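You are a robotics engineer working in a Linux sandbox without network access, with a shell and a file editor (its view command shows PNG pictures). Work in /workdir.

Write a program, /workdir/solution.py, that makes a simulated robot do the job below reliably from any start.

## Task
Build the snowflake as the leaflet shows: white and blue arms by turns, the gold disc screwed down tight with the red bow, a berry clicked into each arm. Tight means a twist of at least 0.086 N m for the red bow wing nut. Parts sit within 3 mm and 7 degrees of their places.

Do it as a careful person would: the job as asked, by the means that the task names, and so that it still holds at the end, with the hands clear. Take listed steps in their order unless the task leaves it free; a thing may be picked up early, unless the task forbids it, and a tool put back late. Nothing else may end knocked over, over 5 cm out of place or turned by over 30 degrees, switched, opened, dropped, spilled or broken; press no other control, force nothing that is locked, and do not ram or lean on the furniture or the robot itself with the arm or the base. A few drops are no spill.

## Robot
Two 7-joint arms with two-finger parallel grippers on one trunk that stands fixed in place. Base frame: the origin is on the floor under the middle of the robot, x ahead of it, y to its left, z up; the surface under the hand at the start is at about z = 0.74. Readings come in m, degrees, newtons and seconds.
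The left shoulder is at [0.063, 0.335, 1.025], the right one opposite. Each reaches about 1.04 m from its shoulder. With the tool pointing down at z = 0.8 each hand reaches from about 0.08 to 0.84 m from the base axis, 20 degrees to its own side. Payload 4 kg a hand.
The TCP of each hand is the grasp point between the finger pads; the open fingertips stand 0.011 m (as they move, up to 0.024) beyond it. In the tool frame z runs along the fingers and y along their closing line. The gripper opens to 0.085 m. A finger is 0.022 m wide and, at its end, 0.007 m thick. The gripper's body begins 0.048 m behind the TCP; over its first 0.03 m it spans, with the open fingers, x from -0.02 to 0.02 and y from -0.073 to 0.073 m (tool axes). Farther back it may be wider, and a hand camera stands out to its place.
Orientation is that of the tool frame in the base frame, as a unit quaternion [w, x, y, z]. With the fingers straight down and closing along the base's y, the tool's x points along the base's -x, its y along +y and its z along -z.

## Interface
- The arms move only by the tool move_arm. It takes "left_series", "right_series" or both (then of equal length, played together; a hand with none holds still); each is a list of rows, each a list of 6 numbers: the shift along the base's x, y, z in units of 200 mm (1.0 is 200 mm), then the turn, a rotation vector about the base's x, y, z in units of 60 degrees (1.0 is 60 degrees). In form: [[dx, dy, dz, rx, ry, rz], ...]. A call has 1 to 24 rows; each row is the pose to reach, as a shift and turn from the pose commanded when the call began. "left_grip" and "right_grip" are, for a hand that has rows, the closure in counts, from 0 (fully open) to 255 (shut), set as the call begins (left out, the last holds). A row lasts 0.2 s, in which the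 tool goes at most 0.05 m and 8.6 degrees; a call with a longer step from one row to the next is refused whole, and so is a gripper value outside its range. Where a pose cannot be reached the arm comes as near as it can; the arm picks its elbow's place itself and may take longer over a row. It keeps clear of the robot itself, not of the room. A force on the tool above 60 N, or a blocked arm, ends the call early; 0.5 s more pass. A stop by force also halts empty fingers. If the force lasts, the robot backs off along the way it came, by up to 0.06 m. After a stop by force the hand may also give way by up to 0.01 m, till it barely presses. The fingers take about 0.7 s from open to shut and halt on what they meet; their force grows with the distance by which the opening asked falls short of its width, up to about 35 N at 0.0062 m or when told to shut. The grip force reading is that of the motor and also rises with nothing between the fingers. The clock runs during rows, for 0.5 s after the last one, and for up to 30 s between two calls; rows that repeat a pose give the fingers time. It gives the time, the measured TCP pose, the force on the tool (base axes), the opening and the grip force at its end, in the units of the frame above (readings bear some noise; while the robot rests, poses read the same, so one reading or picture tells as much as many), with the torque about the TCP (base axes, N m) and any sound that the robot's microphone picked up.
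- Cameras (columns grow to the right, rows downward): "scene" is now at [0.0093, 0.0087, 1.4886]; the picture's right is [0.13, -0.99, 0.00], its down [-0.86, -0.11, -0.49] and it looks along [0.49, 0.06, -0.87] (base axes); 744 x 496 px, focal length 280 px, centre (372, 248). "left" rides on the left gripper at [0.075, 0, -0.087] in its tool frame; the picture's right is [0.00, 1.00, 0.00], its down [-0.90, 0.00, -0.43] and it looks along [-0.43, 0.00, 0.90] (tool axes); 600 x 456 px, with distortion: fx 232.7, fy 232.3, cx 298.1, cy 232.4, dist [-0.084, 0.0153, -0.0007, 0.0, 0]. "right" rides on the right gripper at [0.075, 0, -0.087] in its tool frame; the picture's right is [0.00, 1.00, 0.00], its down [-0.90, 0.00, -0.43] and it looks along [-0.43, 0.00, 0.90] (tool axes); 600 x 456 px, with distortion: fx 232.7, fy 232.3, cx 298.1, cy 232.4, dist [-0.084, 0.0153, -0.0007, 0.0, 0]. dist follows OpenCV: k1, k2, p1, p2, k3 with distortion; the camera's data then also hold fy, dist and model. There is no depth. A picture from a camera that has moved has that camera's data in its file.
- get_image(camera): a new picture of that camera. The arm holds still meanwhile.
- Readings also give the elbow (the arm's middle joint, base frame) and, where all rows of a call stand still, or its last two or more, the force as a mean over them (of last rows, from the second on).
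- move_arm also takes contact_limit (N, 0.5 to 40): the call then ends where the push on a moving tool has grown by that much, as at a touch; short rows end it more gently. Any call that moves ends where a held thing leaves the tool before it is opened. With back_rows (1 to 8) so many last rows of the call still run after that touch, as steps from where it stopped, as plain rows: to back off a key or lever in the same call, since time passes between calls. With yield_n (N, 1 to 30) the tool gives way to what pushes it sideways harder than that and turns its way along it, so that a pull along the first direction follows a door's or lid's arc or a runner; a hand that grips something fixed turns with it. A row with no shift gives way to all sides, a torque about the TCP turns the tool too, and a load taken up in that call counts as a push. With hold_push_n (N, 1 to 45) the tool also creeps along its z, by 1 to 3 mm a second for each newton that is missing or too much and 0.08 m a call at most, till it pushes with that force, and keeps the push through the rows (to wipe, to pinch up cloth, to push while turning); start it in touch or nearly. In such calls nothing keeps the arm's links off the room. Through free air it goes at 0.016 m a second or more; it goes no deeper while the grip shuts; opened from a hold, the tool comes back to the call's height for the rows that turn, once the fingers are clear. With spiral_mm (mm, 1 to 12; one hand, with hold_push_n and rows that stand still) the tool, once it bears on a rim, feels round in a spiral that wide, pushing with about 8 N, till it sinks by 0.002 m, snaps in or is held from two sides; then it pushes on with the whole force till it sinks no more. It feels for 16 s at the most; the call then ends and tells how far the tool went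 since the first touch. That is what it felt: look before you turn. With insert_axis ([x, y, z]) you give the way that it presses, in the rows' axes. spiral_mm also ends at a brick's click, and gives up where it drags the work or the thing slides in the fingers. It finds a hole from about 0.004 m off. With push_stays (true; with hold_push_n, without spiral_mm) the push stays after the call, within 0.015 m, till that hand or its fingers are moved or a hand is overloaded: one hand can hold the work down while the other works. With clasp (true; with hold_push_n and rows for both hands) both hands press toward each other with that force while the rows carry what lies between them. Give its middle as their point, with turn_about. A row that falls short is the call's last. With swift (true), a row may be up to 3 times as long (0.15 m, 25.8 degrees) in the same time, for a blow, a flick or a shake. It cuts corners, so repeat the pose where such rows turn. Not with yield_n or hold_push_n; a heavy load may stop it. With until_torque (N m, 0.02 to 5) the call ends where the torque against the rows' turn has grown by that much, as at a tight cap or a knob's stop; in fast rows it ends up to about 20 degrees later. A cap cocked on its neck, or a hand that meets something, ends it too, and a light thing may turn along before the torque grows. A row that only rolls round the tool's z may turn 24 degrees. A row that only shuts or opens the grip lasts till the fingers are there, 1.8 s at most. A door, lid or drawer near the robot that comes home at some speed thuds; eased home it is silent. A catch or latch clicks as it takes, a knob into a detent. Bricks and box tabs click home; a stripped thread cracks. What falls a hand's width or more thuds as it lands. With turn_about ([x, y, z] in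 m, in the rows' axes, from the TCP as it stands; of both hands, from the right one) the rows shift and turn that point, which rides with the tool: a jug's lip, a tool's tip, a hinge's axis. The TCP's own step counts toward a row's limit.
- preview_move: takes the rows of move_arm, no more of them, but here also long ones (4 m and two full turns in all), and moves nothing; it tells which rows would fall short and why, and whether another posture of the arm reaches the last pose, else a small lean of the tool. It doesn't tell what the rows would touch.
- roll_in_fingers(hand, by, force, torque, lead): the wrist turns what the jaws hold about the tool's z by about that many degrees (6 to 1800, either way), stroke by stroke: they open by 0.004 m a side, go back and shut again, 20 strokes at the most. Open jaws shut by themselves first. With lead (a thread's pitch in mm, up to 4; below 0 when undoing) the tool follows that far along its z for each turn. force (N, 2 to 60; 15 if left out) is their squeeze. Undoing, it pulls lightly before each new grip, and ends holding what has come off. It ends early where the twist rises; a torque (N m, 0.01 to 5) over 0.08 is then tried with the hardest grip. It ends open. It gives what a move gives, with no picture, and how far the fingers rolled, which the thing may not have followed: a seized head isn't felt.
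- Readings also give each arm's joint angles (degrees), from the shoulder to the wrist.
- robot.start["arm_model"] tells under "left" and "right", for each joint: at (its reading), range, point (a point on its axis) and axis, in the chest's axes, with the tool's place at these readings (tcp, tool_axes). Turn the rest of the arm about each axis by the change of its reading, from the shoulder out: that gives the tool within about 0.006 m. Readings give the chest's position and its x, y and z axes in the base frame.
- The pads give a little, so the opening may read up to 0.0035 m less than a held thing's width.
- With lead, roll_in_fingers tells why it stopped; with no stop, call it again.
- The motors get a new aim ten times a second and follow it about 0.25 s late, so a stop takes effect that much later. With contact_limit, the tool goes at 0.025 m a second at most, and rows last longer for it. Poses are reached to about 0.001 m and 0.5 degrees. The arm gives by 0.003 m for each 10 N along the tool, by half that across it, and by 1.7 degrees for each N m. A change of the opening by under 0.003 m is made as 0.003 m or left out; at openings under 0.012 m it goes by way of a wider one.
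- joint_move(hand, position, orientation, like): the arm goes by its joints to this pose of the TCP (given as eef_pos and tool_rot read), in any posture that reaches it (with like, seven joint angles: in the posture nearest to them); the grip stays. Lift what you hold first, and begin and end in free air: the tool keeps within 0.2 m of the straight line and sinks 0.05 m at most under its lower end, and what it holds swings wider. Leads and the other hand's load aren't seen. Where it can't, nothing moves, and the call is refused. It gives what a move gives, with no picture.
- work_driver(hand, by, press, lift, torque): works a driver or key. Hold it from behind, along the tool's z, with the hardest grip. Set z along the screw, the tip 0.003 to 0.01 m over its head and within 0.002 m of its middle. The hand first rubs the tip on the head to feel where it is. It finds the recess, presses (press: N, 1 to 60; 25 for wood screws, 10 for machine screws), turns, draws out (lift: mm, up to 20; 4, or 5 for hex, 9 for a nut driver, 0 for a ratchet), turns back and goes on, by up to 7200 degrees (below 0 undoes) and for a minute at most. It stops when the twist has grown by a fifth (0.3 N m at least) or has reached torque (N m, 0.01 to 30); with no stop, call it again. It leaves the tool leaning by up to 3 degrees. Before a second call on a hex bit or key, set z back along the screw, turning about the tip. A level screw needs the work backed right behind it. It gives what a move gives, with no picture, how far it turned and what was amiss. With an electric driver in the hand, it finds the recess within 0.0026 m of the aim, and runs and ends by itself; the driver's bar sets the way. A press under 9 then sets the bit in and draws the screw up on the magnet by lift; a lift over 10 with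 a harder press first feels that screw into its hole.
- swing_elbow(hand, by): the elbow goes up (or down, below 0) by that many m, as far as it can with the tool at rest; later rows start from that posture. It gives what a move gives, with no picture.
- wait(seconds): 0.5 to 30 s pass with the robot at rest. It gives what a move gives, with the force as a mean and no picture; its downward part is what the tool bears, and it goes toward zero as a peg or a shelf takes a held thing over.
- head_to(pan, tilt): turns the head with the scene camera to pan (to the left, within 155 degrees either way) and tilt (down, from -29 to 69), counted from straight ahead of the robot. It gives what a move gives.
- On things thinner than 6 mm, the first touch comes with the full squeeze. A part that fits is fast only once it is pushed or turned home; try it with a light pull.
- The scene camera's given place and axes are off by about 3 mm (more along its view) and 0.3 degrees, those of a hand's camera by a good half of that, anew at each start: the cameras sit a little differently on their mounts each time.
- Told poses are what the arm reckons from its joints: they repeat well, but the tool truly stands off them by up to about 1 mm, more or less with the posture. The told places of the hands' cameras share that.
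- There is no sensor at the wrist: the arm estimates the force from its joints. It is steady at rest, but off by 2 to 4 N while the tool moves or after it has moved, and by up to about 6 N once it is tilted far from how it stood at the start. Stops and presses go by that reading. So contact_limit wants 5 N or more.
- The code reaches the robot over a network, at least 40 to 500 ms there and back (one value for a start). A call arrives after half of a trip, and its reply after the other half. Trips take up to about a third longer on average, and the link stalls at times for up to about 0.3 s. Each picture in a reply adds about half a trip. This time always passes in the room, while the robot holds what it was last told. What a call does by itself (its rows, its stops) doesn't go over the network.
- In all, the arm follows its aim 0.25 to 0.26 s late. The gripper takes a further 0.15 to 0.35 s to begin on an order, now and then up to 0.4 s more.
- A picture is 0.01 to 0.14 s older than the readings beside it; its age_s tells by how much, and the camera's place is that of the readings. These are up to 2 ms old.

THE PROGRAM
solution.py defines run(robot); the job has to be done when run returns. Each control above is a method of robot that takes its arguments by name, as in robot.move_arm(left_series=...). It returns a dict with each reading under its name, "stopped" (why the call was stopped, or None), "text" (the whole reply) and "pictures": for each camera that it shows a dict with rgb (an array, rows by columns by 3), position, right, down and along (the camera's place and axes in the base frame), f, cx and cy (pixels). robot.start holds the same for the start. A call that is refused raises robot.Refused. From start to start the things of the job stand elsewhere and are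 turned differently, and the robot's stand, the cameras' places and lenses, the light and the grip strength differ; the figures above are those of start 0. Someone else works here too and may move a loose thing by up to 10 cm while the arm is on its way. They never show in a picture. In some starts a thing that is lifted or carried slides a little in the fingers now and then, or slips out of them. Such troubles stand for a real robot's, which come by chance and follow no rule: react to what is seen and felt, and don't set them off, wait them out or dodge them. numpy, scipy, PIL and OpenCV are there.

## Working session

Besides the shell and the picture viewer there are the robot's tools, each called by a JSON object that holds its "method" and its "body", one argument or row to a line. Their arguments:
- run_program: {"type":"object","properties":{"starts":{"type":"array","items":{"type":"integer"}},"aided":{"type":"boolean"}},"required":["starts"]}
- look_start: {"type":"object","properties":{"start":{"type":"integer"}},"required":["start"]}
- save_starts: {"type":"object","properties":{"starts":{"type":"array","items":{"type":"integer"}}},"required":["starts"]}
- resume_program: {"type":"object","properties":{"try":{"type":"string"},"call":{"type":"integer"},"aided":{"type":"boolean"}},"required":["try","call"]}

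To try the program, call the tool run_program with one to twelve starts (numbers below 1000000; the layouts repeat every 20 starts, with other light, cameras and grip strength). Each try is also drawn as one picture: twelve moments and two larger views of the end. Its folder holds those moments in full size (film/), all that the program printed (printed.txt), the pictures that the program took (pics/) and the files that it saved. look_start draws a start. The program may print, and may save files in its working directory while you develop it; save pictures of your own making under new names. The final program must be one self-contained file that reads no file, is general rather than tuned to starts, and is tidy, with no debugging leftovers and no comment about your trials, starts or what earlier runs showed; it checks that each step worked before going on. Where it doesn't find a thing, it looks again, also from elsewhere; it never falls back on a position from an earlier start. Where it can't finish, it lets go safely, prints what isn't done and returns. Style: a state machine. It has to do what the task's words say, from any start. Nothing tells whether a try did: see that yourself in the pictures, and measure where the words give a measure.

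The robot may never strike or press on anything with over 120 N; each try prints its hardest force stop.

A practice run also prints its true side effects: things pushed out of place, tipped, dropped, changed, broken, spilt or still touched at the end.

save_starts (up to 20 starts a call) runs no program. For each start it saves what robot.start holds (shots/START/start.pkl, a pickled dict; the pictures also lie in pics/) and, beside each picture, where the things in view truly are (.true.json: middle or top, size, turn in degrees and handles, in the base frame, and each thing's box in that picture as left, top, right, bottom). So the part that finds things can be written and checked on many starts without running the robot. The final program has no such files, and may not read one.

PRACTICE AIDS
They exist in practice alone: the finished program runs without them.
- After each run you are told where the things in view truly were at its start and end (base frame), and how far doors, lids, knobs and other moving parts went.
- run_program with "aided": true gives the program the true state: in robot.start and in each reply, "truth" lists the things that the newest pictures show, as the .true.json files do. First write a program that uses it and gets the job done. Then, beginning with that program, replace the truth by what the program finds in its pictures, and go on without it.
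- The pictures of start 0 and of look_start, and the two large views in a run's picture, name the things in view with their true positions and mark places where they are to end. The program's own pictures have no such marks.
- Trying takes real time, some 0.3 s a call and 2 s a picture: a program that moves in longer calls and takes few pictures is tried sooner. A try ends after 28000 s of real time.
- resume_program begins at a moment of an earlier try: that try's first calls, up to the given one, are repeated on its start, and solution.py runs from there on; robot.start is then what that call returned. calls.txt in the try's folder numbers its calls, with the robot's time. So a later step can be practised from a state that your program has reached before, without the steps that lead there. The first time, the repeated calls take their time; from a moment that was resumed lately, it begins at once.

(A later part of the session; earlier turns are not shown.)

View /workdir/v/sc4.png

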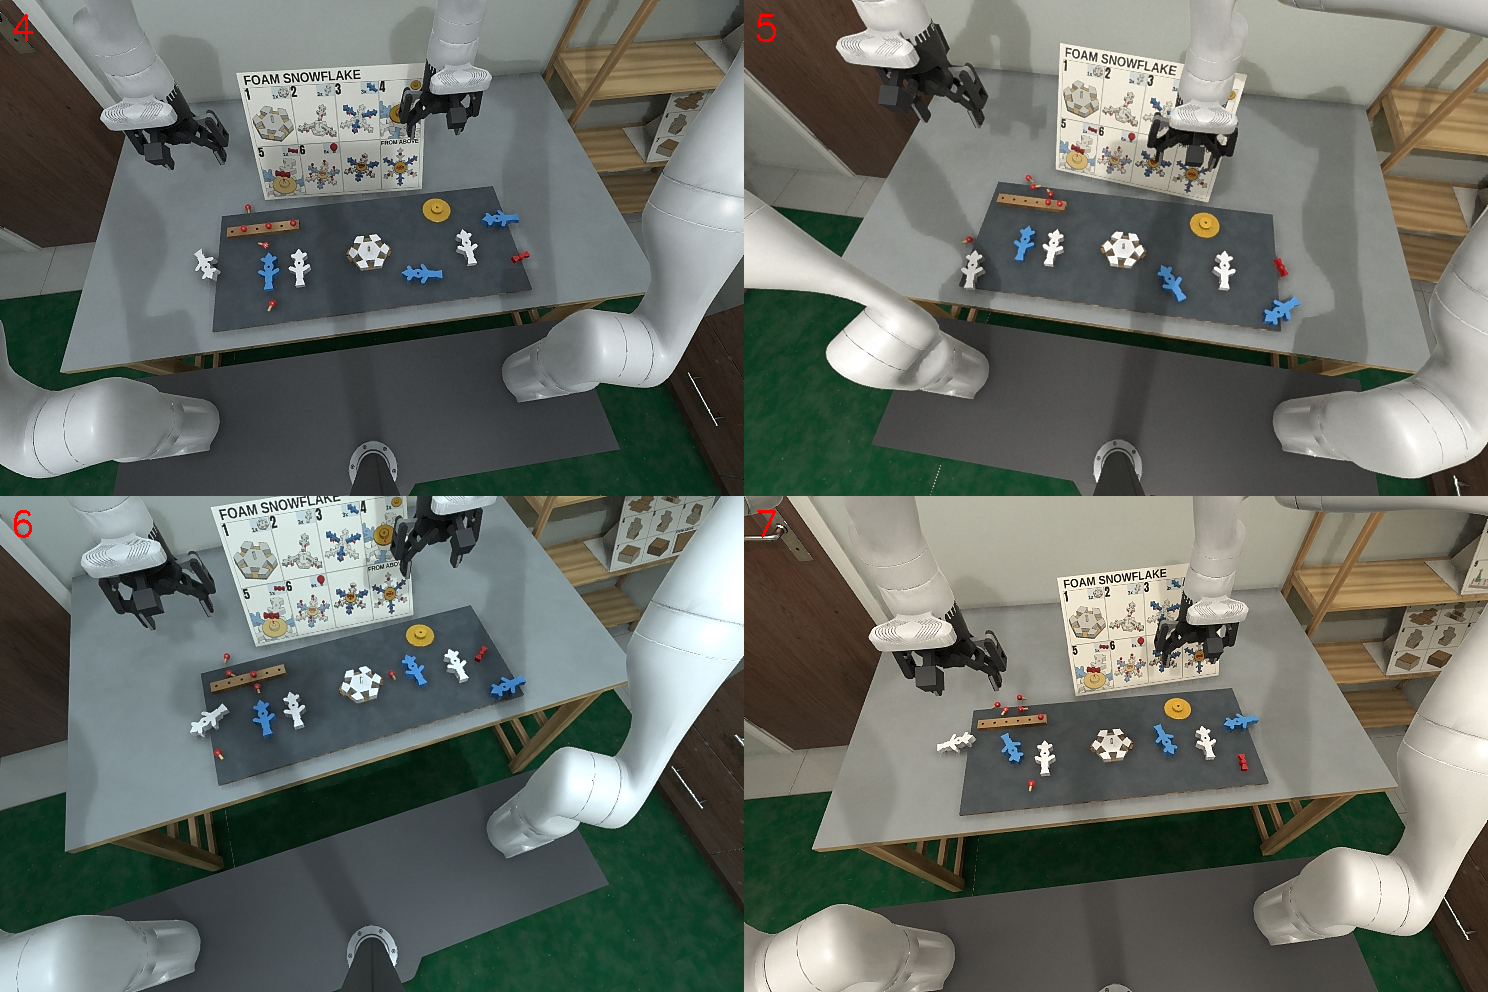

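View /workdir/v/sc8.png

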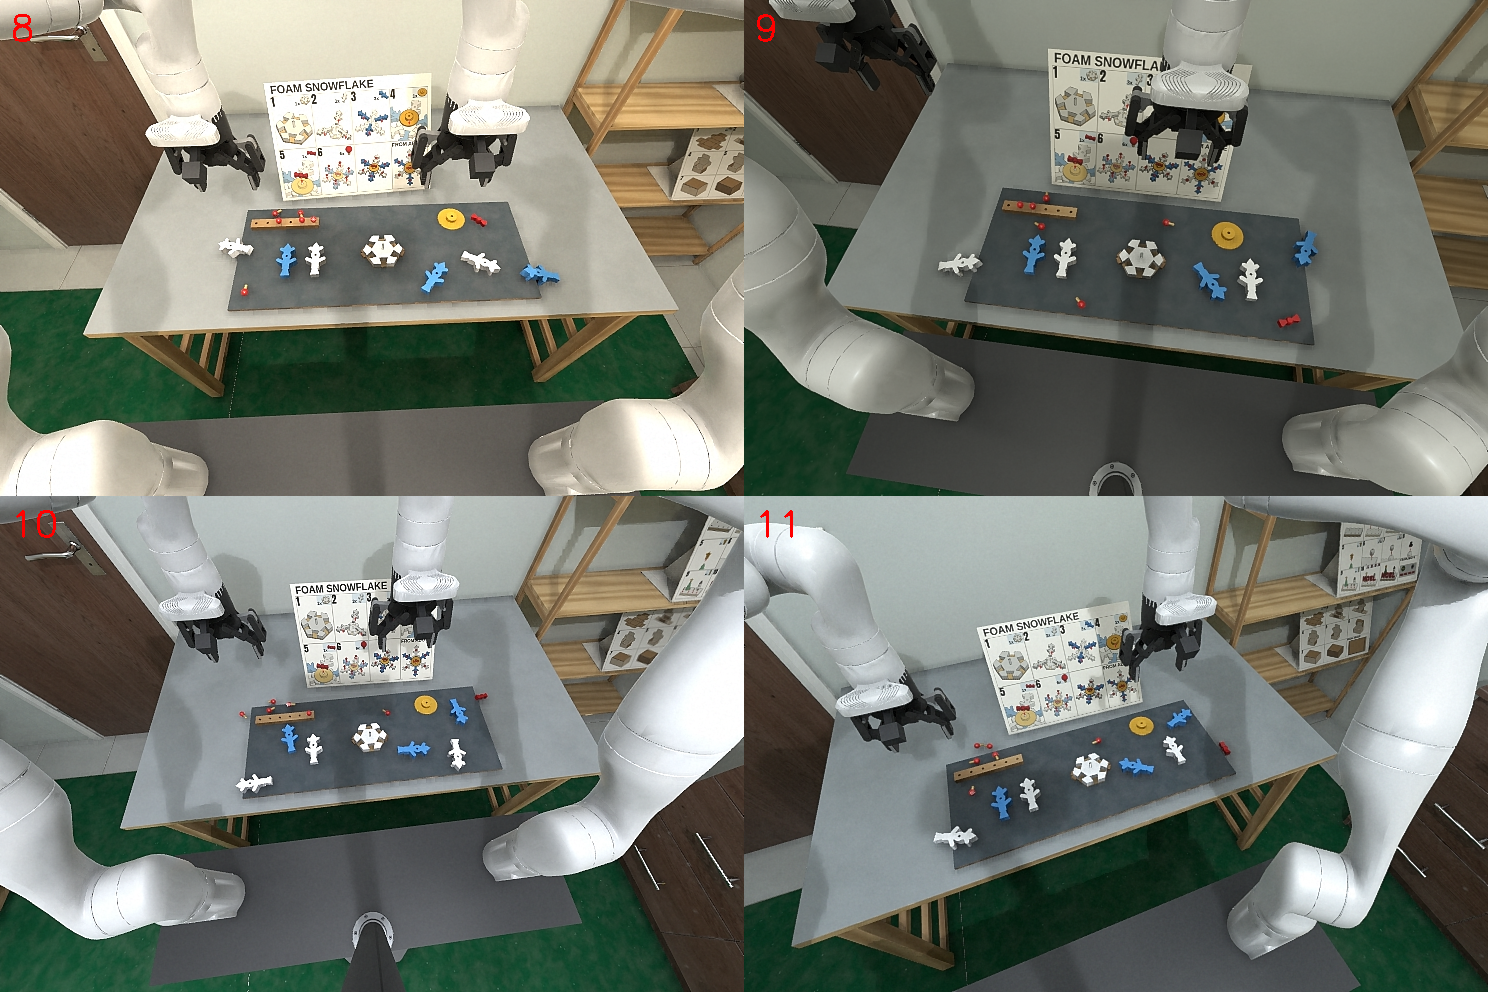

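```bash
cd /workdir; cat > explib.py <<'EOF'
import numpy as np, os, pickle
from scipy.spatial.transform import Rotation as Rot
np.set_printoptions(precision=4, suppress=True, linewidth=160)
DOWN = np.array([[-1.,0,0],[0,1,0],[0,0,-1]])
def Rz(d): return Rot.from_euler('z',d,degrees=True).as_matrix()
def Ry(d): return Rot.from_euler('y',d,degrees=True).as_matrix()
def Rx(d): return Rot.from_euler('x',d,degrees=True).as_matrix()
def q2R(q): return Rot.from_quat([q[1],q[2],q[3],q[0]]).as_matrix()
def R2q(R):
    q=Rot.from_matrix(R).as_quat(); return [q[3],q[0],q[1],q[2]]
CAM=np.array([0.075,0,-0.087])
class H:
    def __init__(s,robot):
        s.r=robot; s.last=robot.start; s.cmd={}; s.n=0
        for h in ('left','right'): s.sync(h)
    def pose(s,h): return np.array(s.last[h+'_eef_pos']), q2R(s.last[h+'_tool_rot'])
    def sync(s,h): s.cmd[h]=s.pose(h)
    def show(s,h,tag=''):
        l=s.last
        print(tag,'t',l['clock'],h,l[h+'_eef_pos'],'F',l[h+'_force'],'T',l[h+'_wrist_torque'],'gap',l[h+'_finger_gap'],'gf',l[h+'_grip_force'],'stop',l['stopped'], 'J', l[h+'_joint angles'])
    def go(s,h,p=None,R=None,grip=None,step=0.04,ang=8,hold=0,**kw):
        p0,R0=s.cmd[h]
        p=p0 if p is None else np.array(p,float); R=R0 if R is None else R
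        rv=Rot.from_matrix(R@R0.T).as_rotvec(); d=p-p0
        n=max(1,int(np.ceil(np.linalg.norm(d)/step)),int(np.ceil(np.degrees(np.linalg.norm(rv))/ang)))
        fr=[(i+1)/n for i in range(n)]+[1.]*hold
        done=0
        while fr:
            part,fr=fr[:24],fr[24:]
            rows=[list(d*(f-done)/0.2)+list(np.degrees(rv)*(f-done)/60) for f in part]
            a={h+'_series':rows}
            if grip is not None: a[h+'_grip']=int(grip)
            s.last=s.r.move_arm(**a,**kw); done=part[-1]
            if s.last['stopped']:
                print('STOP',s.last['stopped']); s.sync(h); return s.last
        s.cmd[h]=(p,R)
        return s.last
    def snap(s,cam,name):
        o=s.r.get_image(camera=cam)
        pickle.dump(o,open(f'{name}.pkl','wb'))
        return o
    def camat(s,h,c,R): 
        return s.go(h,np.array(c)-R@CAM,R)
EOF
cat > e1.py <<'EOF'
def run(robot):
    print(os.getcwd(), os.listdir('.'))
    print([m for m in dir(robot) if not m.startswith('_')])
    h=H(robot)
    o=h.go('right',[0.40,-0.04,1.0]); print(o['text']); print(o.keys(), o['pictures'].keys())
    o=h.snap('right','a0'); print(o['text']); print(o.keys())
    print(o.get('truth'))
    R=Ry(-40)@DOWN
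    for i,(y,z) in enumerate([(0.07,0.99),(-0.03,0.99),(-0.13,0.99),(-0.13,0.90),(-0.03,0.90),(0.07,0.90)]):
        h.camat('right',[0.47,y,z],R); h.show('right'); h.snap('right',f'l{i}')
    h.go('right',[0.40,0,0.92],DOWN)
    for i,(x,y,z) in enumerate([(0.378,0,0.82),(0.45,0,0.82),(0.48,-0.19,0.80),(0.5,-0.264,0.79),(0.40,-0.235,0.79),(0.476,-0.054,0.79)]):
        h.go('right',[x,y,z],DOWN); h.show('right'); h.snap('right',f'p{i}')
    h.go('right',[0.40,-0.2,0.92],DOWN)
    h.go('left',[0.478,0.2,0.81],DOWN); h.show('left'); h.snap('left','p9')
EOF
cat explib.py e1.py > solution.py
```

```text
(no output)
```

{"method": "run_program", "body": {
  "starts": [0],
  "aided": true
}}

```text
start 0: the program ran to its end; ended at 39 s after 30 calls; force stops 0; side effects: none; picture: runs/002_start0/film.png
truly, at the start (base frame, m): white snowflake arm middle [0.359, 0.386, 0.749], turned 97.0 degrees; blue snowflake arm middle [0.36, 0.235, 0.758], turned -90.0 degrees; white snowflake arm middle [0.36, 0.165, 0.758], turned -90.0 degrees; blue snowflake arm middle [0.346, -0.116, 0.758], turned -147.0 degrees; white snowflake arm middle [0.359, -0.235, 0.758], turned -90.0 degrees; blue snowflake arm middle [0.318, -0.333, 0.758], turned -173.0 degrees; gold cover disc middle [0.48, -0.19, 0.756], turned -90.0 degrees; red berry peg middle [0.464, 0.376, 0.746], turned 86.0 degrees; red berry peg middle [0.502, 0.276, 0.757], turned 70.0 degrees; red berry peg middle [0.58, 0.321, 0.746], turned -148.0 degrees; red berry peg middle [0.476, -0.054, 0.757], turned -78.0 degrees; red berry peg middle [0.416, -0.079, 0.757], turned 156.0 degrees; red berry peg middle [0.478, 0.175, 0.765], turned -90.0 degrees; red bow wing nut middle [0.501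, -0.264, 0.756], turned 73.0 degrees; snowflake hub middle [0.378, 0.0, 0.769], turned -90.0 degrees; snowflake work board middle [0.388, 0.0, 0.751], turned -90.0 degrees
truly, at the end (base frame, m): white snowflake arm middle [0.359, 0.386, 0.749], turned 97.0 degrees; blue snowflake arm middle [0.36, 0.235, 0.758], turned -90.0 degrees; white snowflake arm middle [0.36, 0.165, 0.758], turned -90.0 degrees; blue snowflake arm middle [0.346, -0.116, 0.758], turned -147.0 degrees; white snowflake arm middle [0.359, -0.235, 0.758], turned -90.0 degrees; blue snowflake arm middle [0.318, -0.333, 0.758], turned -173.0 degrees; gold cover disc middle [0.48, -0.19, 0.756], turned -90.0 degrees; red berry peg middle [0.464, 0.376, 0.746], turned 86.0 degrees; red berry peg middle [0.502, 0.276, 0.757], turned 70.0 degrees; red berry peg middle [0.58, 0.321, 0.746], turned -148.0 degrees; red berry peg middle [0.476, -0.054, 0.757], turned -78.0 degrees; red berry peg middle [0.416, -0.079, 0.757], turned 156.0 degrees; red berry peg middle [0.478, 0.175, 0.765], turned -90.0 degrees; red bow wing nut middle [0.501, -0.264, 0.756], turned 73.0 degrees; snowflake work board middle [0.388, 0.0, 0.751], turned -90.0 degrees; snowflake hub middle [0.378, 0.0, 0.769], turned -90.0 degrees
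': -90.0, 'tilt': 0, 'foot_top_z': [0.751, 0.778]}, {'name': 'red bow wing nut', 'centre': [0.501, -0.264, 0.756], 'size': [0.042, 0.015, 0.014], 'yaw': 73.0, 'tilt': 0, 'foot_top_z': [0.749, 0.763]}, {'name': 'snowflake hub', 'centre': [0.378, 0.0, 0.769], 'size': [0.097, 0.084, 0.04], 'yaw': -90.0, 'tilt': 0, 'foot_top_z': [0.749, 0.789]}, {'name': 'snowflake work board', 'centre': [0.388, 0.0, 0.751], 'size': [0.72, 0.3, 0.023], 'yaw': -90.0, 'tilt': 0, 'foot_top_z': [0.74, 0.763]}]
 t 3.5 right [0.5836, 0.0699, 0.9712] F [-0.3, -1.1, 1.7] T [0.19, 0.12, 0.0] gap 0.0851 gf 0.0 stop None J [57.2, 35.6, 10.4, 85.0, 39.2, 39.4, 103.4]
 t 5.5 right [0.5823, -0.0299, 0.9714] F [-0.3, -1.7, 1.2] T [0.22, 0.17, -0.02] gap 0.0851 gf 0.1 stop None J [51.9, 27.1, 13.0, 100.9, 44.8, 28.4, 102.6]
 t 7.5 right [0.5827, -0.13, 0.9714] F [-0.8, -0.4, 1.4] T [0.11, 0.1, -0.15] gap 0.0851 gf 0.0 stop None J [44.3, 20.6, 16.6, 112.2, 48.1, 18.1, 107.1]
 t 9.4 right [0.5832, -0.13, 0.8816] F [-1.2, -2.2, 1.5] T [0.42, 0.04, 0.25] gap 0.0851 gf 0.0 stop None J [62.7, 36.7, 44.3, 118.6, 58.3, -4.9, 87.7]
 t 11.4 right [0.5828, -0.0299, 0.8812] F [-0.9, -2.1, 2.3] T [0.33, 0.08, -0.03] gap 0.0851 gf 0.1 stop None J [61.2, 38.0, 27.2, 106.4, 50.9, 13.5, 88.9]
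 t 13.3 right [0.5832, 0.07, 0.8812] F [-0.9, -1.6, 1.3] T [0.22, -0.1, 0.08] gap 0.0851 gf 0.1 stop None J [61.8, 43.6, 17.7, 90.7, 43.3, 27.6, 92.7]
 t 18.9 right [0.3788, 0.0004, 0.8201] F [-0.2, -1.4, 0.8] T [0.18, -0.02, -0.04] gap 0.0851 gf 0.0 stop None J [38.1, 37.1, -11.5, 101.5, 10.2, 42.3, 125.2]
 t 21.4 right [0.4493, 0.0004, 0.8199] F [-0.8, -0.9, 0.6] T [0.14, -0.12, -0.06] gap 0.0851 gf 0.1 stop None J [32.5, 42.2, -12.4, 90.6, 11.1, 48.4, 131.0]
 t 24.5 right [0.4794, -0.1896, 0.8001] F [-0.5, 1.2, 1.2] T [-0.01, -0.07, -0.08] gap 0.0851 gf 0.0 stop None J [8.9, 38.1, -13.8, 105.6, 13.7, 37.9, 149.5]
 t 26.4 right [0.5004, -0.2632, 0.7897] F [0.3, 1.0, 0.5] T [-0.09, 0.1, 0.02] gap 0.0851 gf 0.0 stop None J [-1.0, 39.6, -13.7, 105.3, 14.0, 36.8, 159.2]
 t 28.4 right [0.4, -0.2346, 0.7905] F [0.1, 0.4, 1.7] T [0.04, 0.12, -0.23] gap 0.0851 gf 0.1 stop None J [7.2, 32.0, -11.2, 123.2, 13.8, 25.7, 151.1]
 t 31.6 right [0.4758, -0.0544, 0.79] F [-0.6, -0.8, 0.8] T [0.23, 0.11, -0.16] gap 0.0851 gf 0.0 stop None J [26.5, 43.9, -11.0, 94.4, 11.1, 42.8, 137.5]
 t 38.0 left [0.4785, 0.2, 0.8106] F [-1.1, -0.1, -0.4] T [0.02, -0.3, 0.18] gap 0.0851 gf 0.0 stop None J [49.1, 43.5, 49.6, 107.8, -43.5, 49.7, -157.2]
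```

```bash
cd /workdir; ls -R runs | head -80; head -c 3500 runs/002_start0/printed.txt; cat runs/002_start0/calls.txt | cut -c1-200 | head -8
```

```text
runs:
002_start0

runs/002_start0:
a0.pkl
calls.txt
film
film.png
l0.pkl
l1.pkl
l2.pkl
l3.pkl
l4.pkl
l5.pkl
p0.pkl
p1.pkl
p2.pkl
p3.pkl
p4.pkl
p5.pkl
p9.pkl
pics
printed.txt
solution.py

runs/002_start0/film:
00_0s.png
01_5s.png
02_5s.png
03_11s.png
04_17s.png
05_17s.png
06_22s.png
07_22s.png
08_28s.png
09_35s.png
10_35s.png
11_39s.png

runs/002_start0/pics:
000_left.json
000_left.png
000_right.json
000_right.png
000_scene.json
000_scene.png
002_right.json
002_right.png
004_right.json
004_right.png
007_right.json
007_right.png
009_right.json
009_right.png
011_right.json
011_right.png
014_right.json
014_right.png
016_right.json
016_right.png
020_right.json
020_right.png
022_right.json
022_right.png
025_right.json
025_right.png
027_right.json
027_right.png
030_right.json
030_right.png
032_right.json
032_right.png
036_left.json
036_left.png
/workdir/runs/002_start0 ['.link', 'solution.py', 'printed.txt', 'pics']
['Refused', 'start']
clock: 1.0
left_eef_pos: [0.495, 0.3946, 0.9966]
left_tool_rot: [0.001, 0.0, 1.0, 0.0]
left_force: [0.0, 0.0, -0.1]
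left_wrist_torque: [0.01, -0.06, 0.05]
left_finger_gap: 0.0851
left_grip_force: 0.1
left_joint angles: [31.2, 28.5, 61.2, 92.3, -25.8, 74.6, -145.9]
left_elbow: [0.2411, 0.2309, 1.3921]
right_eef_pos: [0.3999, -0.0402, 0.9997]
right_tool_rot: [0.0, 0.0, 1.0, -0.001]
right_force: [0.0, -1.1, 0.4]
right_wrist_torque: [0.15, 0.07, -0.15]
right_finger_gap: 0.0851
right_grip_force: 0.1
right_joint angles: [34.8, 21.5, -7.9, 88.7, 3.2, 70.0, 136.7]
right_elbow: [0.189, -0.247, 1.417]
right joints allow a turn about the tool's z of: [360.0, -90.0]
chest position: [-0.0, -0.0, 1.0247]
chest axes: [[1.0, 0.0, 0.0], [0.0, 1.0, 0.0], [0.0, 0.0, 1.0]]
head pan, tilt: [7.6, 60.7]
dict_keys(['stopped', 'text', 'clock', 'left_eef_pos', 'left_tool_rot', 'left_force', 'left_wrist_torque', 'left_finger_gap', 'left_grip_force', 'left_joint angles', 'left_elbow', 'right_eef_pos', 'right_tool_rot', 'right_force', 'right_wrist_torque', 'right_finger_gap', 'right_grip_force', 'right_joint angles', 'right_elbow', "right joints allow a turn about the tool's z of", 'chest position', 'chest axes', 'head pan, tilt', 'truth', 'pictures']) dict_keys([])
taken
dict_keys(['stopped', 'text', 'taken', 'truth', 'pictures'])
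[{'name': 'white snowflake arm', 'centre': [0.359, 0.386, 0.749], 'size': [0.049, 0.093, 0.018], 'yaw': 97.0, 'tilt': 0, 'foot_top_z': [0.74, 0.758]}, {'name': 'blue snowflake arm', 'centre': [0.36, 0.235, 0.758], 'size': [0.049, 0.093, 0.018], 'yaw': -90.0, 'tilt': 0, 'foot_top_z': [0.749, 0.767]}, {'name': 'white snowflake arm', 'centre': [0.36, 0.165, 0.758], 'size': [0.049, 0.093, 0.018], 'yaw': -90.0, 'tilt': 0, 'foot_top_z': [0.749, 0.767]}, {'name': 'blue snowflake arm', 'centre': [0.346, -0.116, 0.758], 'size': [0.049, 0.093, 0.018], 'yaw': -147.0, 'tilt': 0, 'foot_top_z': [0.749, 0.767]}, {'name': 'white snowflake arm', 'centre': [0.359, -0.235, 0.758], 'size': [0.049, 0.093, 0.018], 'yaw': -90.0, 'tilt': 0, 'foot_top_z': [0.749, 0.767]}, {'name': 'blue snowflake arm', 'centre': [0.318, -0.333, 0.758], 'size': [0.049, 0.093, 0.018], 'yaw': -173.0, 'tilt': 0, 'foot_top_z': [0.749, 0.767]}, {'name': 'gold cover disc', 'centre': [0.48, -0.19, 0.756], 'size': [0.071, 0.071, 0.014], 'yaw': -90.0, 'tilt': 0, 'foot_top_z': [0.749, 0.763]}, {'name': 'red berry peg', 'centre': [0.464, 0.376, 0.746], 'size': [0.016, 0.016, 0.027], 'yaw': 86.0, 'tilt': 73, 'foot_top_z': [0.733, 0.76]}, {'name': 'red berry peg', 'centre': [0.502, 0.276, 0.757], 'size': [0.016, 0.016, 0.027], 'yaw': 70.0, 'tilt': 90, 'foot_top_z': [0.749, 0.765]}, {'name': 'red berry peg', 'centre': [0.58, 0.321, 0.746], 'size': [0.016, 0.016, 0.027], 'yaw': -148.0, 'tilt': 73, 'foot_top_z': [0.733, 0.76]}, {'name': 'red berry peg', 'centre': [0.476, -0.054, 0.757], 'size': [0.016, 0.016, 0.027], 'yaw': -78.0, 'tilt': 90, 'foot_top_z': [0.749, 0.765]}, {'name': 'red berry peg', 'centre': [0.416, -0.079, 0.757], 'size': [0.016, 0.016, 0.027], 'yaw': 156.0, 'tilt': 90, 'foot_top_z': [0.749, 0.765]}, {'name': 'red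 berry peg', 'centre': [0.478, 0.175, 0.765], 'size': [0.016, 0.016, 0.027], 'yaw': -90.0, 'tilt': 0, 'foot_top_z': [0.751, 0.778]}, {'name': 'red bow wing nut', 'centre': [0.501, -0.264, 0.756], 'size': [0.042, 0.015, 0.014], 'yaw': 73.0, 'tilt': 0, 'foot_top_z': [0.749, 0.761 1.0 s move_arm
2 1.3 s get_image
3 3.5 s move_arm
4 3.9 s get_image
5 5.5 s move_arm
6 5.8 s get_image
7 7.5 s move_arm
8 7.8 s get_image
```

```bash
cd /workdir; cat > mont.py <<'EOF'
import cv2, numpy as np, sys, pickle
def load(f):
    if f.endswith('.pkl'):
        o=pickle.load(open(f,'rb')); p=list(o['pictures'].values())[0]; return p['rgb'][...,::-1].copy()
    return cv2.imread(f)
def mont(ims,cols,out):
    h=max(i.shape[0] for i in ims); w=max(i.shape[1] for i in ims)
    rows=(len(ims)+cols-1)//cols
    a=np.zeros((rows*h,cols*w,3),np.uint8)
    for k,i in enumerate(ims): a[k//cols*h:k//cols*h+i.shape[0],k%cols*w:k%cols*w+i.shape[1]]=i
    cv2.imwrite(out,a)
if __name__=='__main__':
    out,cols,crop,scale,rot=sys.argv[1:6]
    ims=[]
    for f in sys.argv[6:]:
        im=load(f)
        if crop!='-':
            x0,y0,x1,y1=map(int,crop.split(',')); im=im[y0:y1,x0:x1]
        im=cv2.resize(im,None,fx=float(scale),fy=float(scale),interpolation=cv2.INTER_CUBIC)
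        if rot=='r': im=np.ascontiguousarray(im[::-1,::-1])
        cv2.putText(im,f.split('/')[-1][:-4],(3,14),0,0.5,(0,255,255),1)
        ims.append(im)
    mont(ims,int(cols),out)
EOF
python3 mont.py v/a.png 3 - 1 r runs/002_start0/l?.pkl;  python3 mont.py v/b.png 3 - 1 n runs/002_start0/p[0-5].pkl
```

```text
(no output)
```

View /workdir/v/a.png

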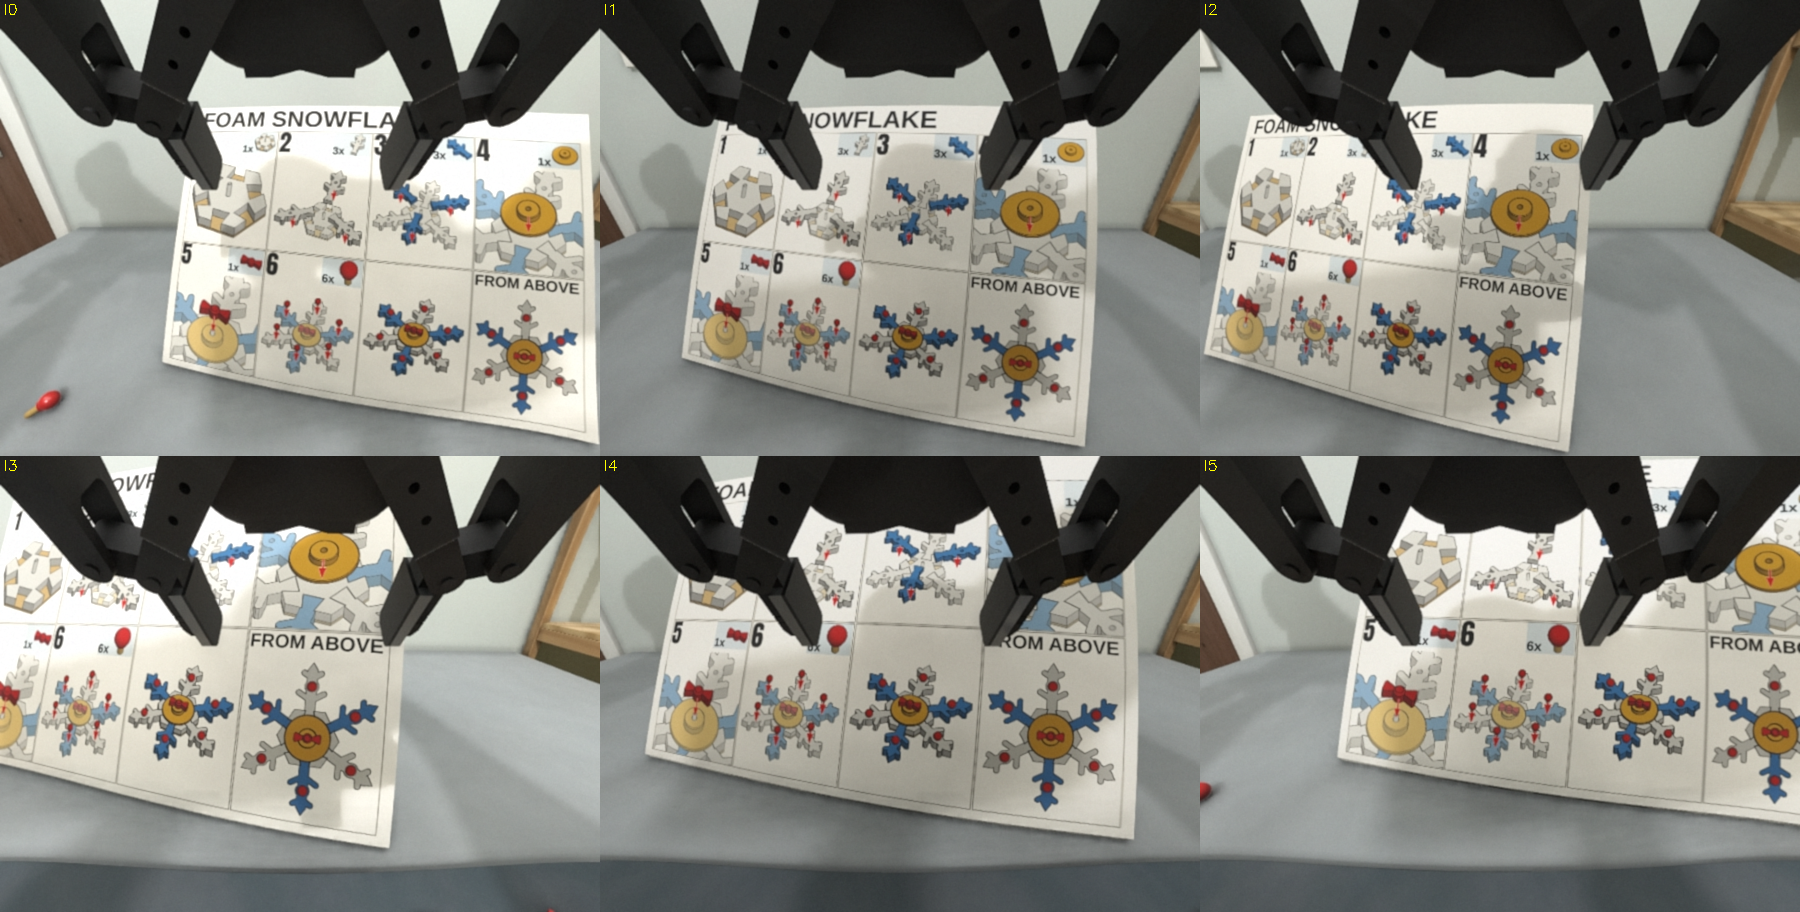

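View /workdir/v/b.png

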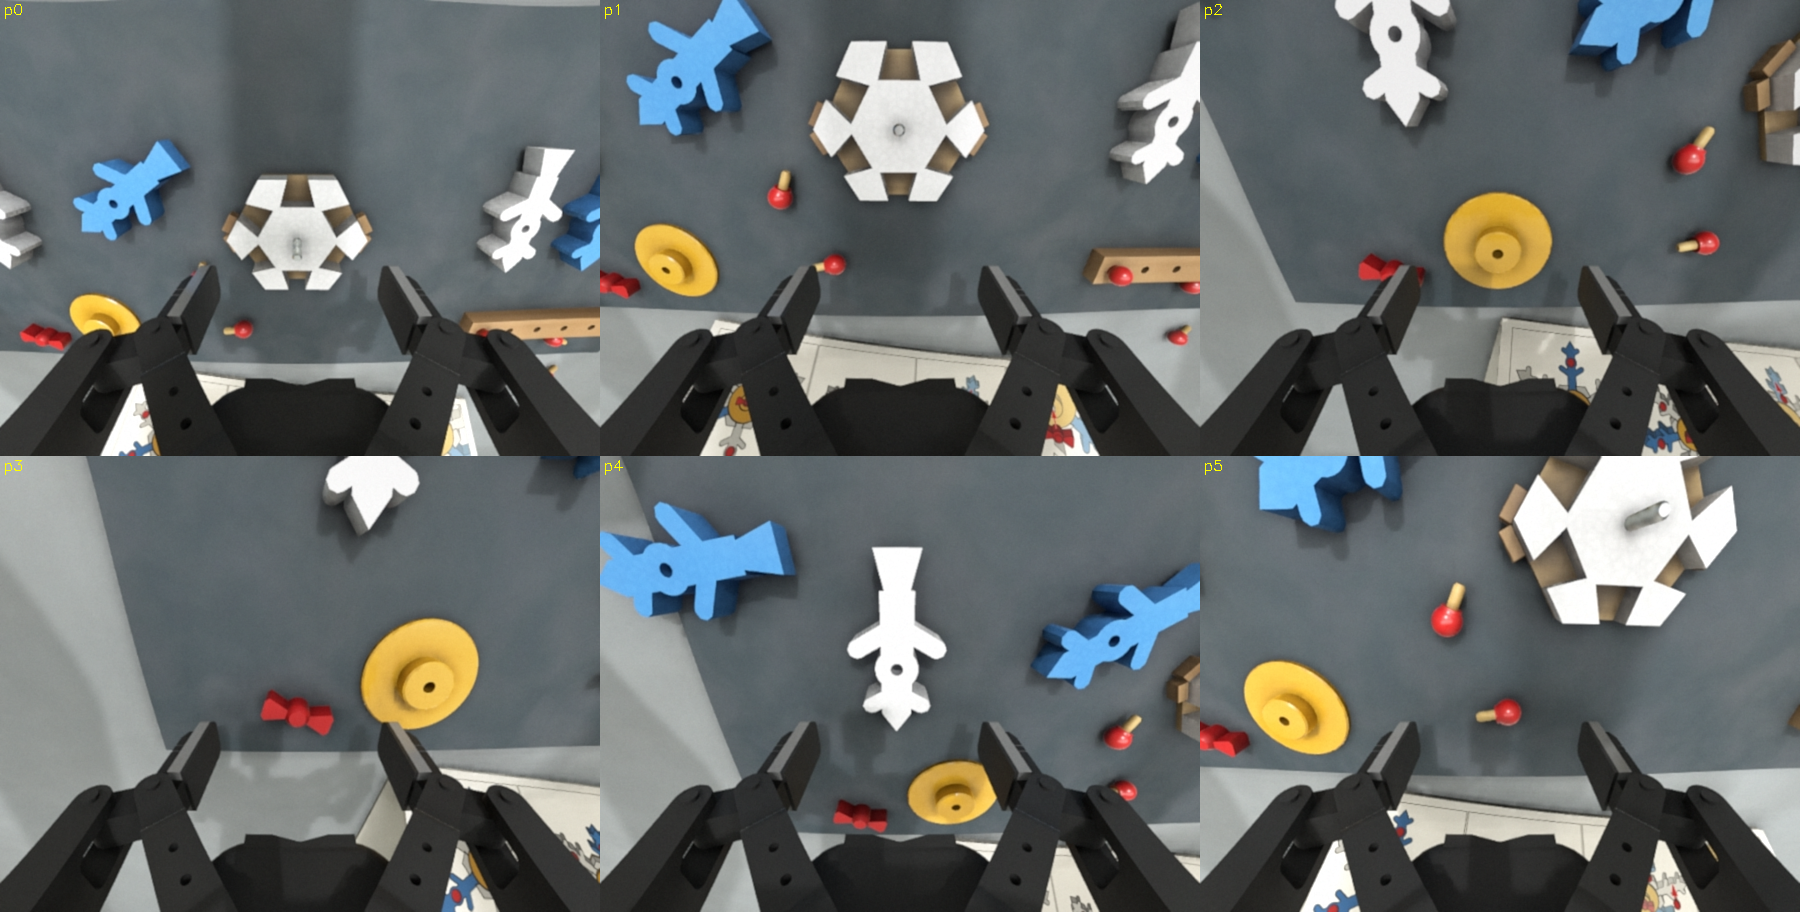

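```bash
cd /workdir; cat > e2.py <<'EOF'
def run(robot):
    h=H(robot)
    h.go('left',[0.40,0.45,1.0])
    h.go('right',[0.40,-0.04,0.95])
    def look(name,target,dist,elev,az,hand='right'):
        # camera looks at target from the given elevation and azimuth; target appears in the upper-middle of the picture
        d=Rz(az)@np.array([np.cos(np.radians(elev)),0,-np.sin(np.radians(elev))])
        R=Rz(az)@Ry(-(90-elev-25.5+18))@DOWN
        c=np.array(target)-dist*d
        p=c-R@CAM
        h.go(hand,[p[0],p[1],max(p[2]+0.05,0.86)],R)
        h.go(hand,p,R); h.show(hand,name); h.snap(hand,name)
        h.go(hand,[p[0],p[1],max(p[2]+0.05,0.86)],R)
    look('h0',[0.378,0,0.76],0.13,90,0)
    look('h1',[0.378,0,0.76],0.13,50,0)
    look('h2',[0.378,0,0.76],0.13,35,0)
    look('h3',[0.378,0,0.76],0.14,35,60)
    look('h4',[0.378,0,0.76],0.13,45,90)
    look('a0',[0.359,-0.235,0.758],0.13,90,0)
    look('a1',[0.359,-0.235,0.758],0.13,40,0)
    look('a2',[0.359,-0.235,0.758],0.13,40,90)
    look('d0',[0.48,-0.19,0.756],0.12,35,0)
    look('d1',[0.48,-0.19,0.756],0.125,90,0)
    look('b0',[0.501,-0.264,0.756],0.11,35,-17)
    look('b1',[0.501,-0.264,0.756],0.125,90,-17)
    look('b2',[0.501,-0.264,0.756],0.11,35,73)
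    look('r0',[0.476,-0.054,0.757],0.115,90,0)
    look('r1',[0.476,-0.054,0.757],0.11,35,0)
    h.go('right',[0.40,-0.3,0.95],DOWN)
    look('k0',[0.478,0.2,0.757],0.125,90,0,'left')
    look('k1',[0.478,0.2,0.757],0.11,35,0,'left')
EOF
cat explib.py e2.py > solution.py; python3 mont.py v/a.png 2 100,100,500,400 2.2 r runs/002_start0/l[145].pkl runs/002_start0/l3.pkl
```

```text
(no output)
```

{"method": "run_program", "body": {
  "starts": [0],
  "aided": true
}}

```text
start 0: the program ran to its end; ended at 110 s after 71 calls; force stops 0; side effects: none; picture: runs/003_start0/film.png
truly, at the start (base frame, m): white snowflake arm middle [0.359, 0.386, 0.749], turned 97.0 degrees; blue snowflake arm middle [0.36, 0.235, 0.758], turned -90.0 degrees; white snowflake arm middle [0.36, 0.165, 0.758], turned -90.0 degrees; blue snowflake arm middle [0.346, -0.116, 0.758], turned -147.0 degrees; white snowflake arm middle [0.359, -0.235, 0.758], turned -90.0 degrees; blue snowflake arm middle [0.318, -0.333, 0.758], turned -173.0 degrees; gold cover disc middle [0.48, -0.19, 0.756], turned -90.0 degrees; red berry peg middle [0.464, 0.376, 0.746], turned 86.0 degrees; red berry peg middle [0.502, 0.276, 0.757], turned 70.0 degrees; red berry peg middle [0.58, 0.321, 0.746], turned -148.0 degrees; red berry peg middle [0.476, -0.054, 0.757], turned -78.0 degrees; red berry peg middle [0.416, -0.079, 0.757], turned 156.0 degrees; red berry peg middle [0.478, 0.175, 0.765], turned -90.0 degrees; red bow wing nut middle [0.501, -0.264, 0.756], turned 73.0 degrees; snowflake hub middle [0.378, 0.0, 0.769], turned -90.0 degrees; snowflake work board middle [0.388, 0.0, 0.751], turned -90.0 degrees
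truly, at the end (base frame, m): white snowflake arm middle [0.359, 0.386, 0.749], turned 97.0 degrees; white snowflake arm middle [0.36, 0.165, 0.758], turned -90.0 degrees; blue snowflake arm middle [0.346, -0.116, 0.758], turned -147.0 degrees; white snowflake arm middle [0.359, -0.235, 0.758], turned -90.0 degrees; blue snowflake arm middle [0.318, -0.333, 0.758], turned -173.0 degrees; gold cover disc middle [0.48, -0.19, 0.756], turned -90.0 degrees; red berry peg middle [0.502, 0.276, 0.757], turned 70.0 degrees; red berry peg middle [0.58, 0.321, 0.746], turned -148.0 degrees; red berry peg middle [0.476, -0.054, 0.757], turned -78.0 degrees; red berry peg middle [0.416, -0.079, 0.757], turned 156.0 degrees; red berry peg middle [0.478, 0.175, 0.765], turned -90.0 degrees; red bow wing nut middle [0.501, -0.264, 0.756], turned 73.0 degrees; snowflake work board middle [0.388, 0.0, 0.751], turned -90.0 degrees; snowflake hub middle [0.378, 0.0, 0.769], turned -90.0 degrees; snowflake leaflet middle [0.697, 0.003, 0.873], turned -98.0 degrees
.8258] F [-0.7, -2.5, 0.1] T [0.31, -0.12, -0.13] gap 0.0851 gf 0.1 stop None J [86.9, 38.5, 36.2, 120.9, 33.9, 11.2, 87.0]
h2 t 16.8 right [0.3858, -0.0, 0.8308] F [-0.8, -1.7, 1.7] T [0.37, 0.07, 0.03] gap 0.0851 gf 0.0 stop None J [94.5, 43.1, 29.2, 127.0, 91.2, 25.9, 17.3]
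h3 t 23.3 right [0.3772, 0.0006, 0.8364] F [0.4, -1.1, 1.8] T [0.18, 0.13, 0.16] gap 0.0851 gf 0.1 stop None J [-1.3, 50.3, -49.5, 143.7, 168.0, 44.9, 50.4]
h4 t 28.1 right [0.3776, 0.0212, 0.8278] F [-0.2, -0.9, 1.0] T [0.11, 0.13, 0.01] gap 0.0851 gf 0.1 stop None J [-5.2, 46.5, -46.5, 122.2, 153.8, -4.4, 90.4]
a0 t 34.8 right [0.4219, -0.2355, 0.7919] F [0.8, 0.6, 1.7] T [0.16, 0.19, 0.21] gap 0.0851 gf 0.0 stop None J [28.3, 37.1, 21.8, 112.7, 158.5, -42.0, 7.4]
a1 t 43.1 right [0.3908, -0.2339, 0.8439] F [-1.4, -0.3, 1.5] T [0.14, -0.17, -0.12] gap 0.0851 gf 0.1 stop None J [-11.7, 27.4, -50.2, 145.0, 103.5, 35.2, 50.6]
a2 t 50.3 right [0.3738, -0.2185, 0.8529] F [0.6, -0.6, 1.1] T [0.19, 0.19, -0.11] gap 0.0851 gf 0.1 stop None J [-29.1, 111.4, -142.0, 127.9, 77.4, 117.5, 175.4]
d0 t 56.7 right [0.5121, -0.188, 0.8464] F [-0.7, -2.3, 0.5] T [0.29, -0.01, -0.08] gap 0.0851 gf 0.0 stop None J [-20.8, 77.8, -95.6, 126.4, 107.0, 96.3, 74.5]
d1 t 62.0 right [0.558, -0.1877, 0.8104] F [1.2, -0.8, 0.9] T [0.3, 0.22, -0.11] gap 0.0851 gf 0.1 stop None J [-9.9, 78.7, -76.9, 57.4, 56.7, 102.1, 133.2]
b0 t 67.8 right [0.5392, -0.2691, 0.8408] F [0.2, -2.2, 0.7] T [0.51, 0.16, -0.02] gap 0.0851 gf 0.2 stop None J [-22.9, 48.6, -62.4, 123.3, 98.3, 58.9, 61.4]
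b1 t 73.1 right [0.5769, -0.28, 0.8105] F [1.4, -1.1, -0.2] T [0.3, 0.24, -0.11] gap 0.0851 gf 0.0 stop None J [-20.8, 75.3, -68.9, 57.7, 48.4, 97.1, 130.8]
b2 t 79.8 right [0.5285, -0.242, 0.8839] F [0.1, -0.7, 0.4] T [0.18, 0.3, -0.09] gap 0.0851 gf 0.1 stop None J [-28.6, 107.1, -141.8, 105.4, 94.4, 117.0, 175.2]
r0 t 86.6 right [0.5588, -0.0604, 0.845] F [1.2, -0.3, 0.8] T [0.25, 0.03, 0.04] gap 0.0851 gf 0.0 stop None J [11.6, 74.5, -54.2, 33.5, 34.6, 106.5, 131.1]
r1 t 92.2 right [0.5198, -0.0598, 0.885] F [1.4, -1.8, 0.6] T [0.34, 0.37, -0.04] gap 0.0851 gf 0.1 stop None J [14.0, 35.7, -39.2, 107.5, 68.8, 44.2, 74.5]
k0 t 101.6 left [0.5408, 0.1997, 0.7866] F [-1.0, -1.0, 0.7] T [0.02, -0.18, 0.16] gap 0.0851 gf 0.0 stop None J [39.7, 54.6, 46.9, 87.6, -41.9, 64.8, -161.5]
k1 t 108.5 left [0.5028, 0.1999, 0.816] F [-0.5, -1.8, 3.1] T [0.16, 0.46, 0.35] gap 0.0851 gf 0.0 stop None J [75.5, 64.6, 68.8, 145.0, -150.4, 51.2, -78.4]
```

```bash
cd /workdir; grep -i -E "stop [^N]|STOP" runs/003_start0/printed.txt; head -3 runs/003_start0/printed.txt; python3 mont.py v/a.png 3 160,40,440,260 2.2 r runs/003_start0/h?.pkl runs/003_start0/a[012].pkl runs/003_start0/d0.pkl;  python3 mont.py v/b.png 3 200,70,400,230 3 r runs/003_start0/[brk]?.pkl runs/003_start0/d1.pkl
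```

```text
h0 t 5.9 right [0.441, 0.0003, 0.7939] F [0.1, -1.6, 0.9] T [0.29, 0.18, -0.07] gap 0.0851 gf 0.0 stop None J [32.9, 47.0, -8.8, 86.1, 2.1, 53.1, 139.4]
h1 t 11.0 right [0.4041, -0.001, 0.8258] F [-0.7, -2.5, 0.1] T [0.31, -0.12, -0.13] gap 0.0851 gf 0.1 stop None J [86.9, 38.5, 36.2, 120.9, 33.9, 11.2, 87.0]
h2 t 16.8 right [0.3858, -0.0, 0.8308] F [-0.8, -1.7, 1.7] T [0.37, 0.07, 0.03] gap 0.0851 gf 0.0 stop None J [94.5, 43.1, 29.2, 127.0, 91.2, 25.9, 17.3]
h3 t 23.3 right [0.3772, 0.0006, 0.8364] F [0.4, -1.1, 1.8] T [0.18, 0.13, 0.16] gap 0.0851 gf 0.1 stop None J [-1.3, 50.3, -49.5, 143.7, 168.0, 44.9, 50.4]
h4 t 28.1 right [0.3776, 0.0212, 0.8278] F [-0.2, -0.9, 1.0] T [0.11, 0.13, 0.01] gap 0.0851 gf 0.1 stop None J [-5.2, 46.5, -46.5, 122.2, 153.8, -4.4, 90.4]
a0 t 34.8 right [0.4219, -0.2355, 0.7919] F [0.8, 0.6, 1.7] T [0.16, 0.19, 0.21] gap 0.0851 gf 0.0 stop None J [28.3, 37.1, 21.8, 112.7, 158.5, -42.0, 7.4]
a1 t 43.1 right [0.3908, -0.2339, 0.8439] F [-1.4, -0.3, 1.5] T [0.14, -0.17, -0.12] gap 0.0851 gf 0.1 stop None J [-11.7, 27.4, -50.2, 145.0, 103.5, 35.2, 50.6]
a2 t 50.3 right [0.3738, -0.2185, 0.8529] F [0.6, -0.6, 1.1] T [0.19, 0.19, -0.11] gap 0.0851 gf 0.1 stop None J [-29.1, 111.4, -142.0, 127.9, 77.4, 117.5, 175.4]
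d0 t 56.7 right [0.5121, -0.188, 0.8464] F [-0.7, -2.3, 0.5] T [0.29, -0.01, -0.08] gap 0.0851 gf 0.0 stop None J [-20.8, 77.8, -95.6, 126.4, 107.0, 96.3, 74.5]
d1 t 62.0 right [0.558, -0.1877, 0.8104] F [1.2, -0.8, 0.9] T [0.3, 0.22, -0.11] gap 0.0851 gf 0.1 stop None J [-9.9, 78.7, -76.9, 57.4, 56.7, 102.1, 133.2]
b0 t 67.8 right [0.5392, -0.2691, 0.8408] F [0.2, -2.2, 0.7] T [0.51, 0.16, -0.02] gap 0.0851 gf 0.2 stop None J [-22.9, 48.6, -62.4, 123.3, 98.3, 58.9, 61.4]
b1 t 73.1 right [0.5769, -0.28, 0.8105] F [1.4, -1.1, -0.2] T [0.3, 0.24, -0.11] gap 0.0851 gf 0.0 stop None J [-20.8, 75.3, -68.9, 57.7, 48.4, 97.1, 130.8]
b2 t 79.8 right [0.5285, -0.242, 0.8839] F [0.1, -0.7, 0.4] T [0.18, 0.3, -0.09] gap 0.0851 gf 0.1 stop None J [-28.6, 107.1, -141.8, 105.4, 94.4, 117.0, 175.2]
r0 t 86.6 right [0.5588, -0.0604, 0.845] F [1.2, -0.3, 0.8] T [0.25, 0.03, 0.04] gap 0.0851 gf 0.0 stop None J [11.6, 74.5, -54.2, 33.5, 34.6, 106.5, 131.1]
r1 t 92.2 right [0.5198, -0.0598, 0.885] F [1.4, -1.8, 0.6] T [0.34, 0.37, -0.04] gap 0.0851 gf 0.1 stop None J [14.0, 35.7, -39.2, 107.5, 68.8, 44.2, 74.5]
k0 t 101.6 left [0.5408, 0.1997, 0.7866] F [-1.0, -1.0, 0.7] T [0.02, -0.18, 0.16] gap 0.0851 gf 0.0 stop None J [39.7, 54.6, 46.9, 87.6, -41.9, 64.8, -161.5]
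k1 t 108.5 left [0.5028, 0.1999, 0.816] F [-0.5, -1.8, 3.1] T [0.16, 0.46, 0.35] gap 0.0851 gf 0.0 stop None J [75.5, 64.6, 68.8, 145.0, -150.4, 51.2, -78.4]
h0 t 5.9 right [0.441, 0.0003, 0.7939] F [0.1, -1.6, 0.9] T [0.29, 0.18, -0.07] gap 0.0851 gf 0.0 stop None J [32.9, 47.0, -8.8, 86.1, 2.1, 53.1, 139.4]
h1 t 11.0 right [0.4041, -0.001, 0.8258] F [-0.7, -2.5, 0.1] T [0.31, -0.12, -0.13] gap 0.0851 gf 0.1 stop None J [86.9, 38.5, 36.2, 120.9, 33.9, 11.2, 87.0]
h2 t 16.8 right [0.3858, -0.0, 0.8308] F [-0.8, -1.7, 1.7] T [0.37, 0.07, 0.03] gap 0.0851 gf 0.0 stop None J [94.5, 43.1, 29.2, 127.0, 91.2, 25.9, 17.3]
```

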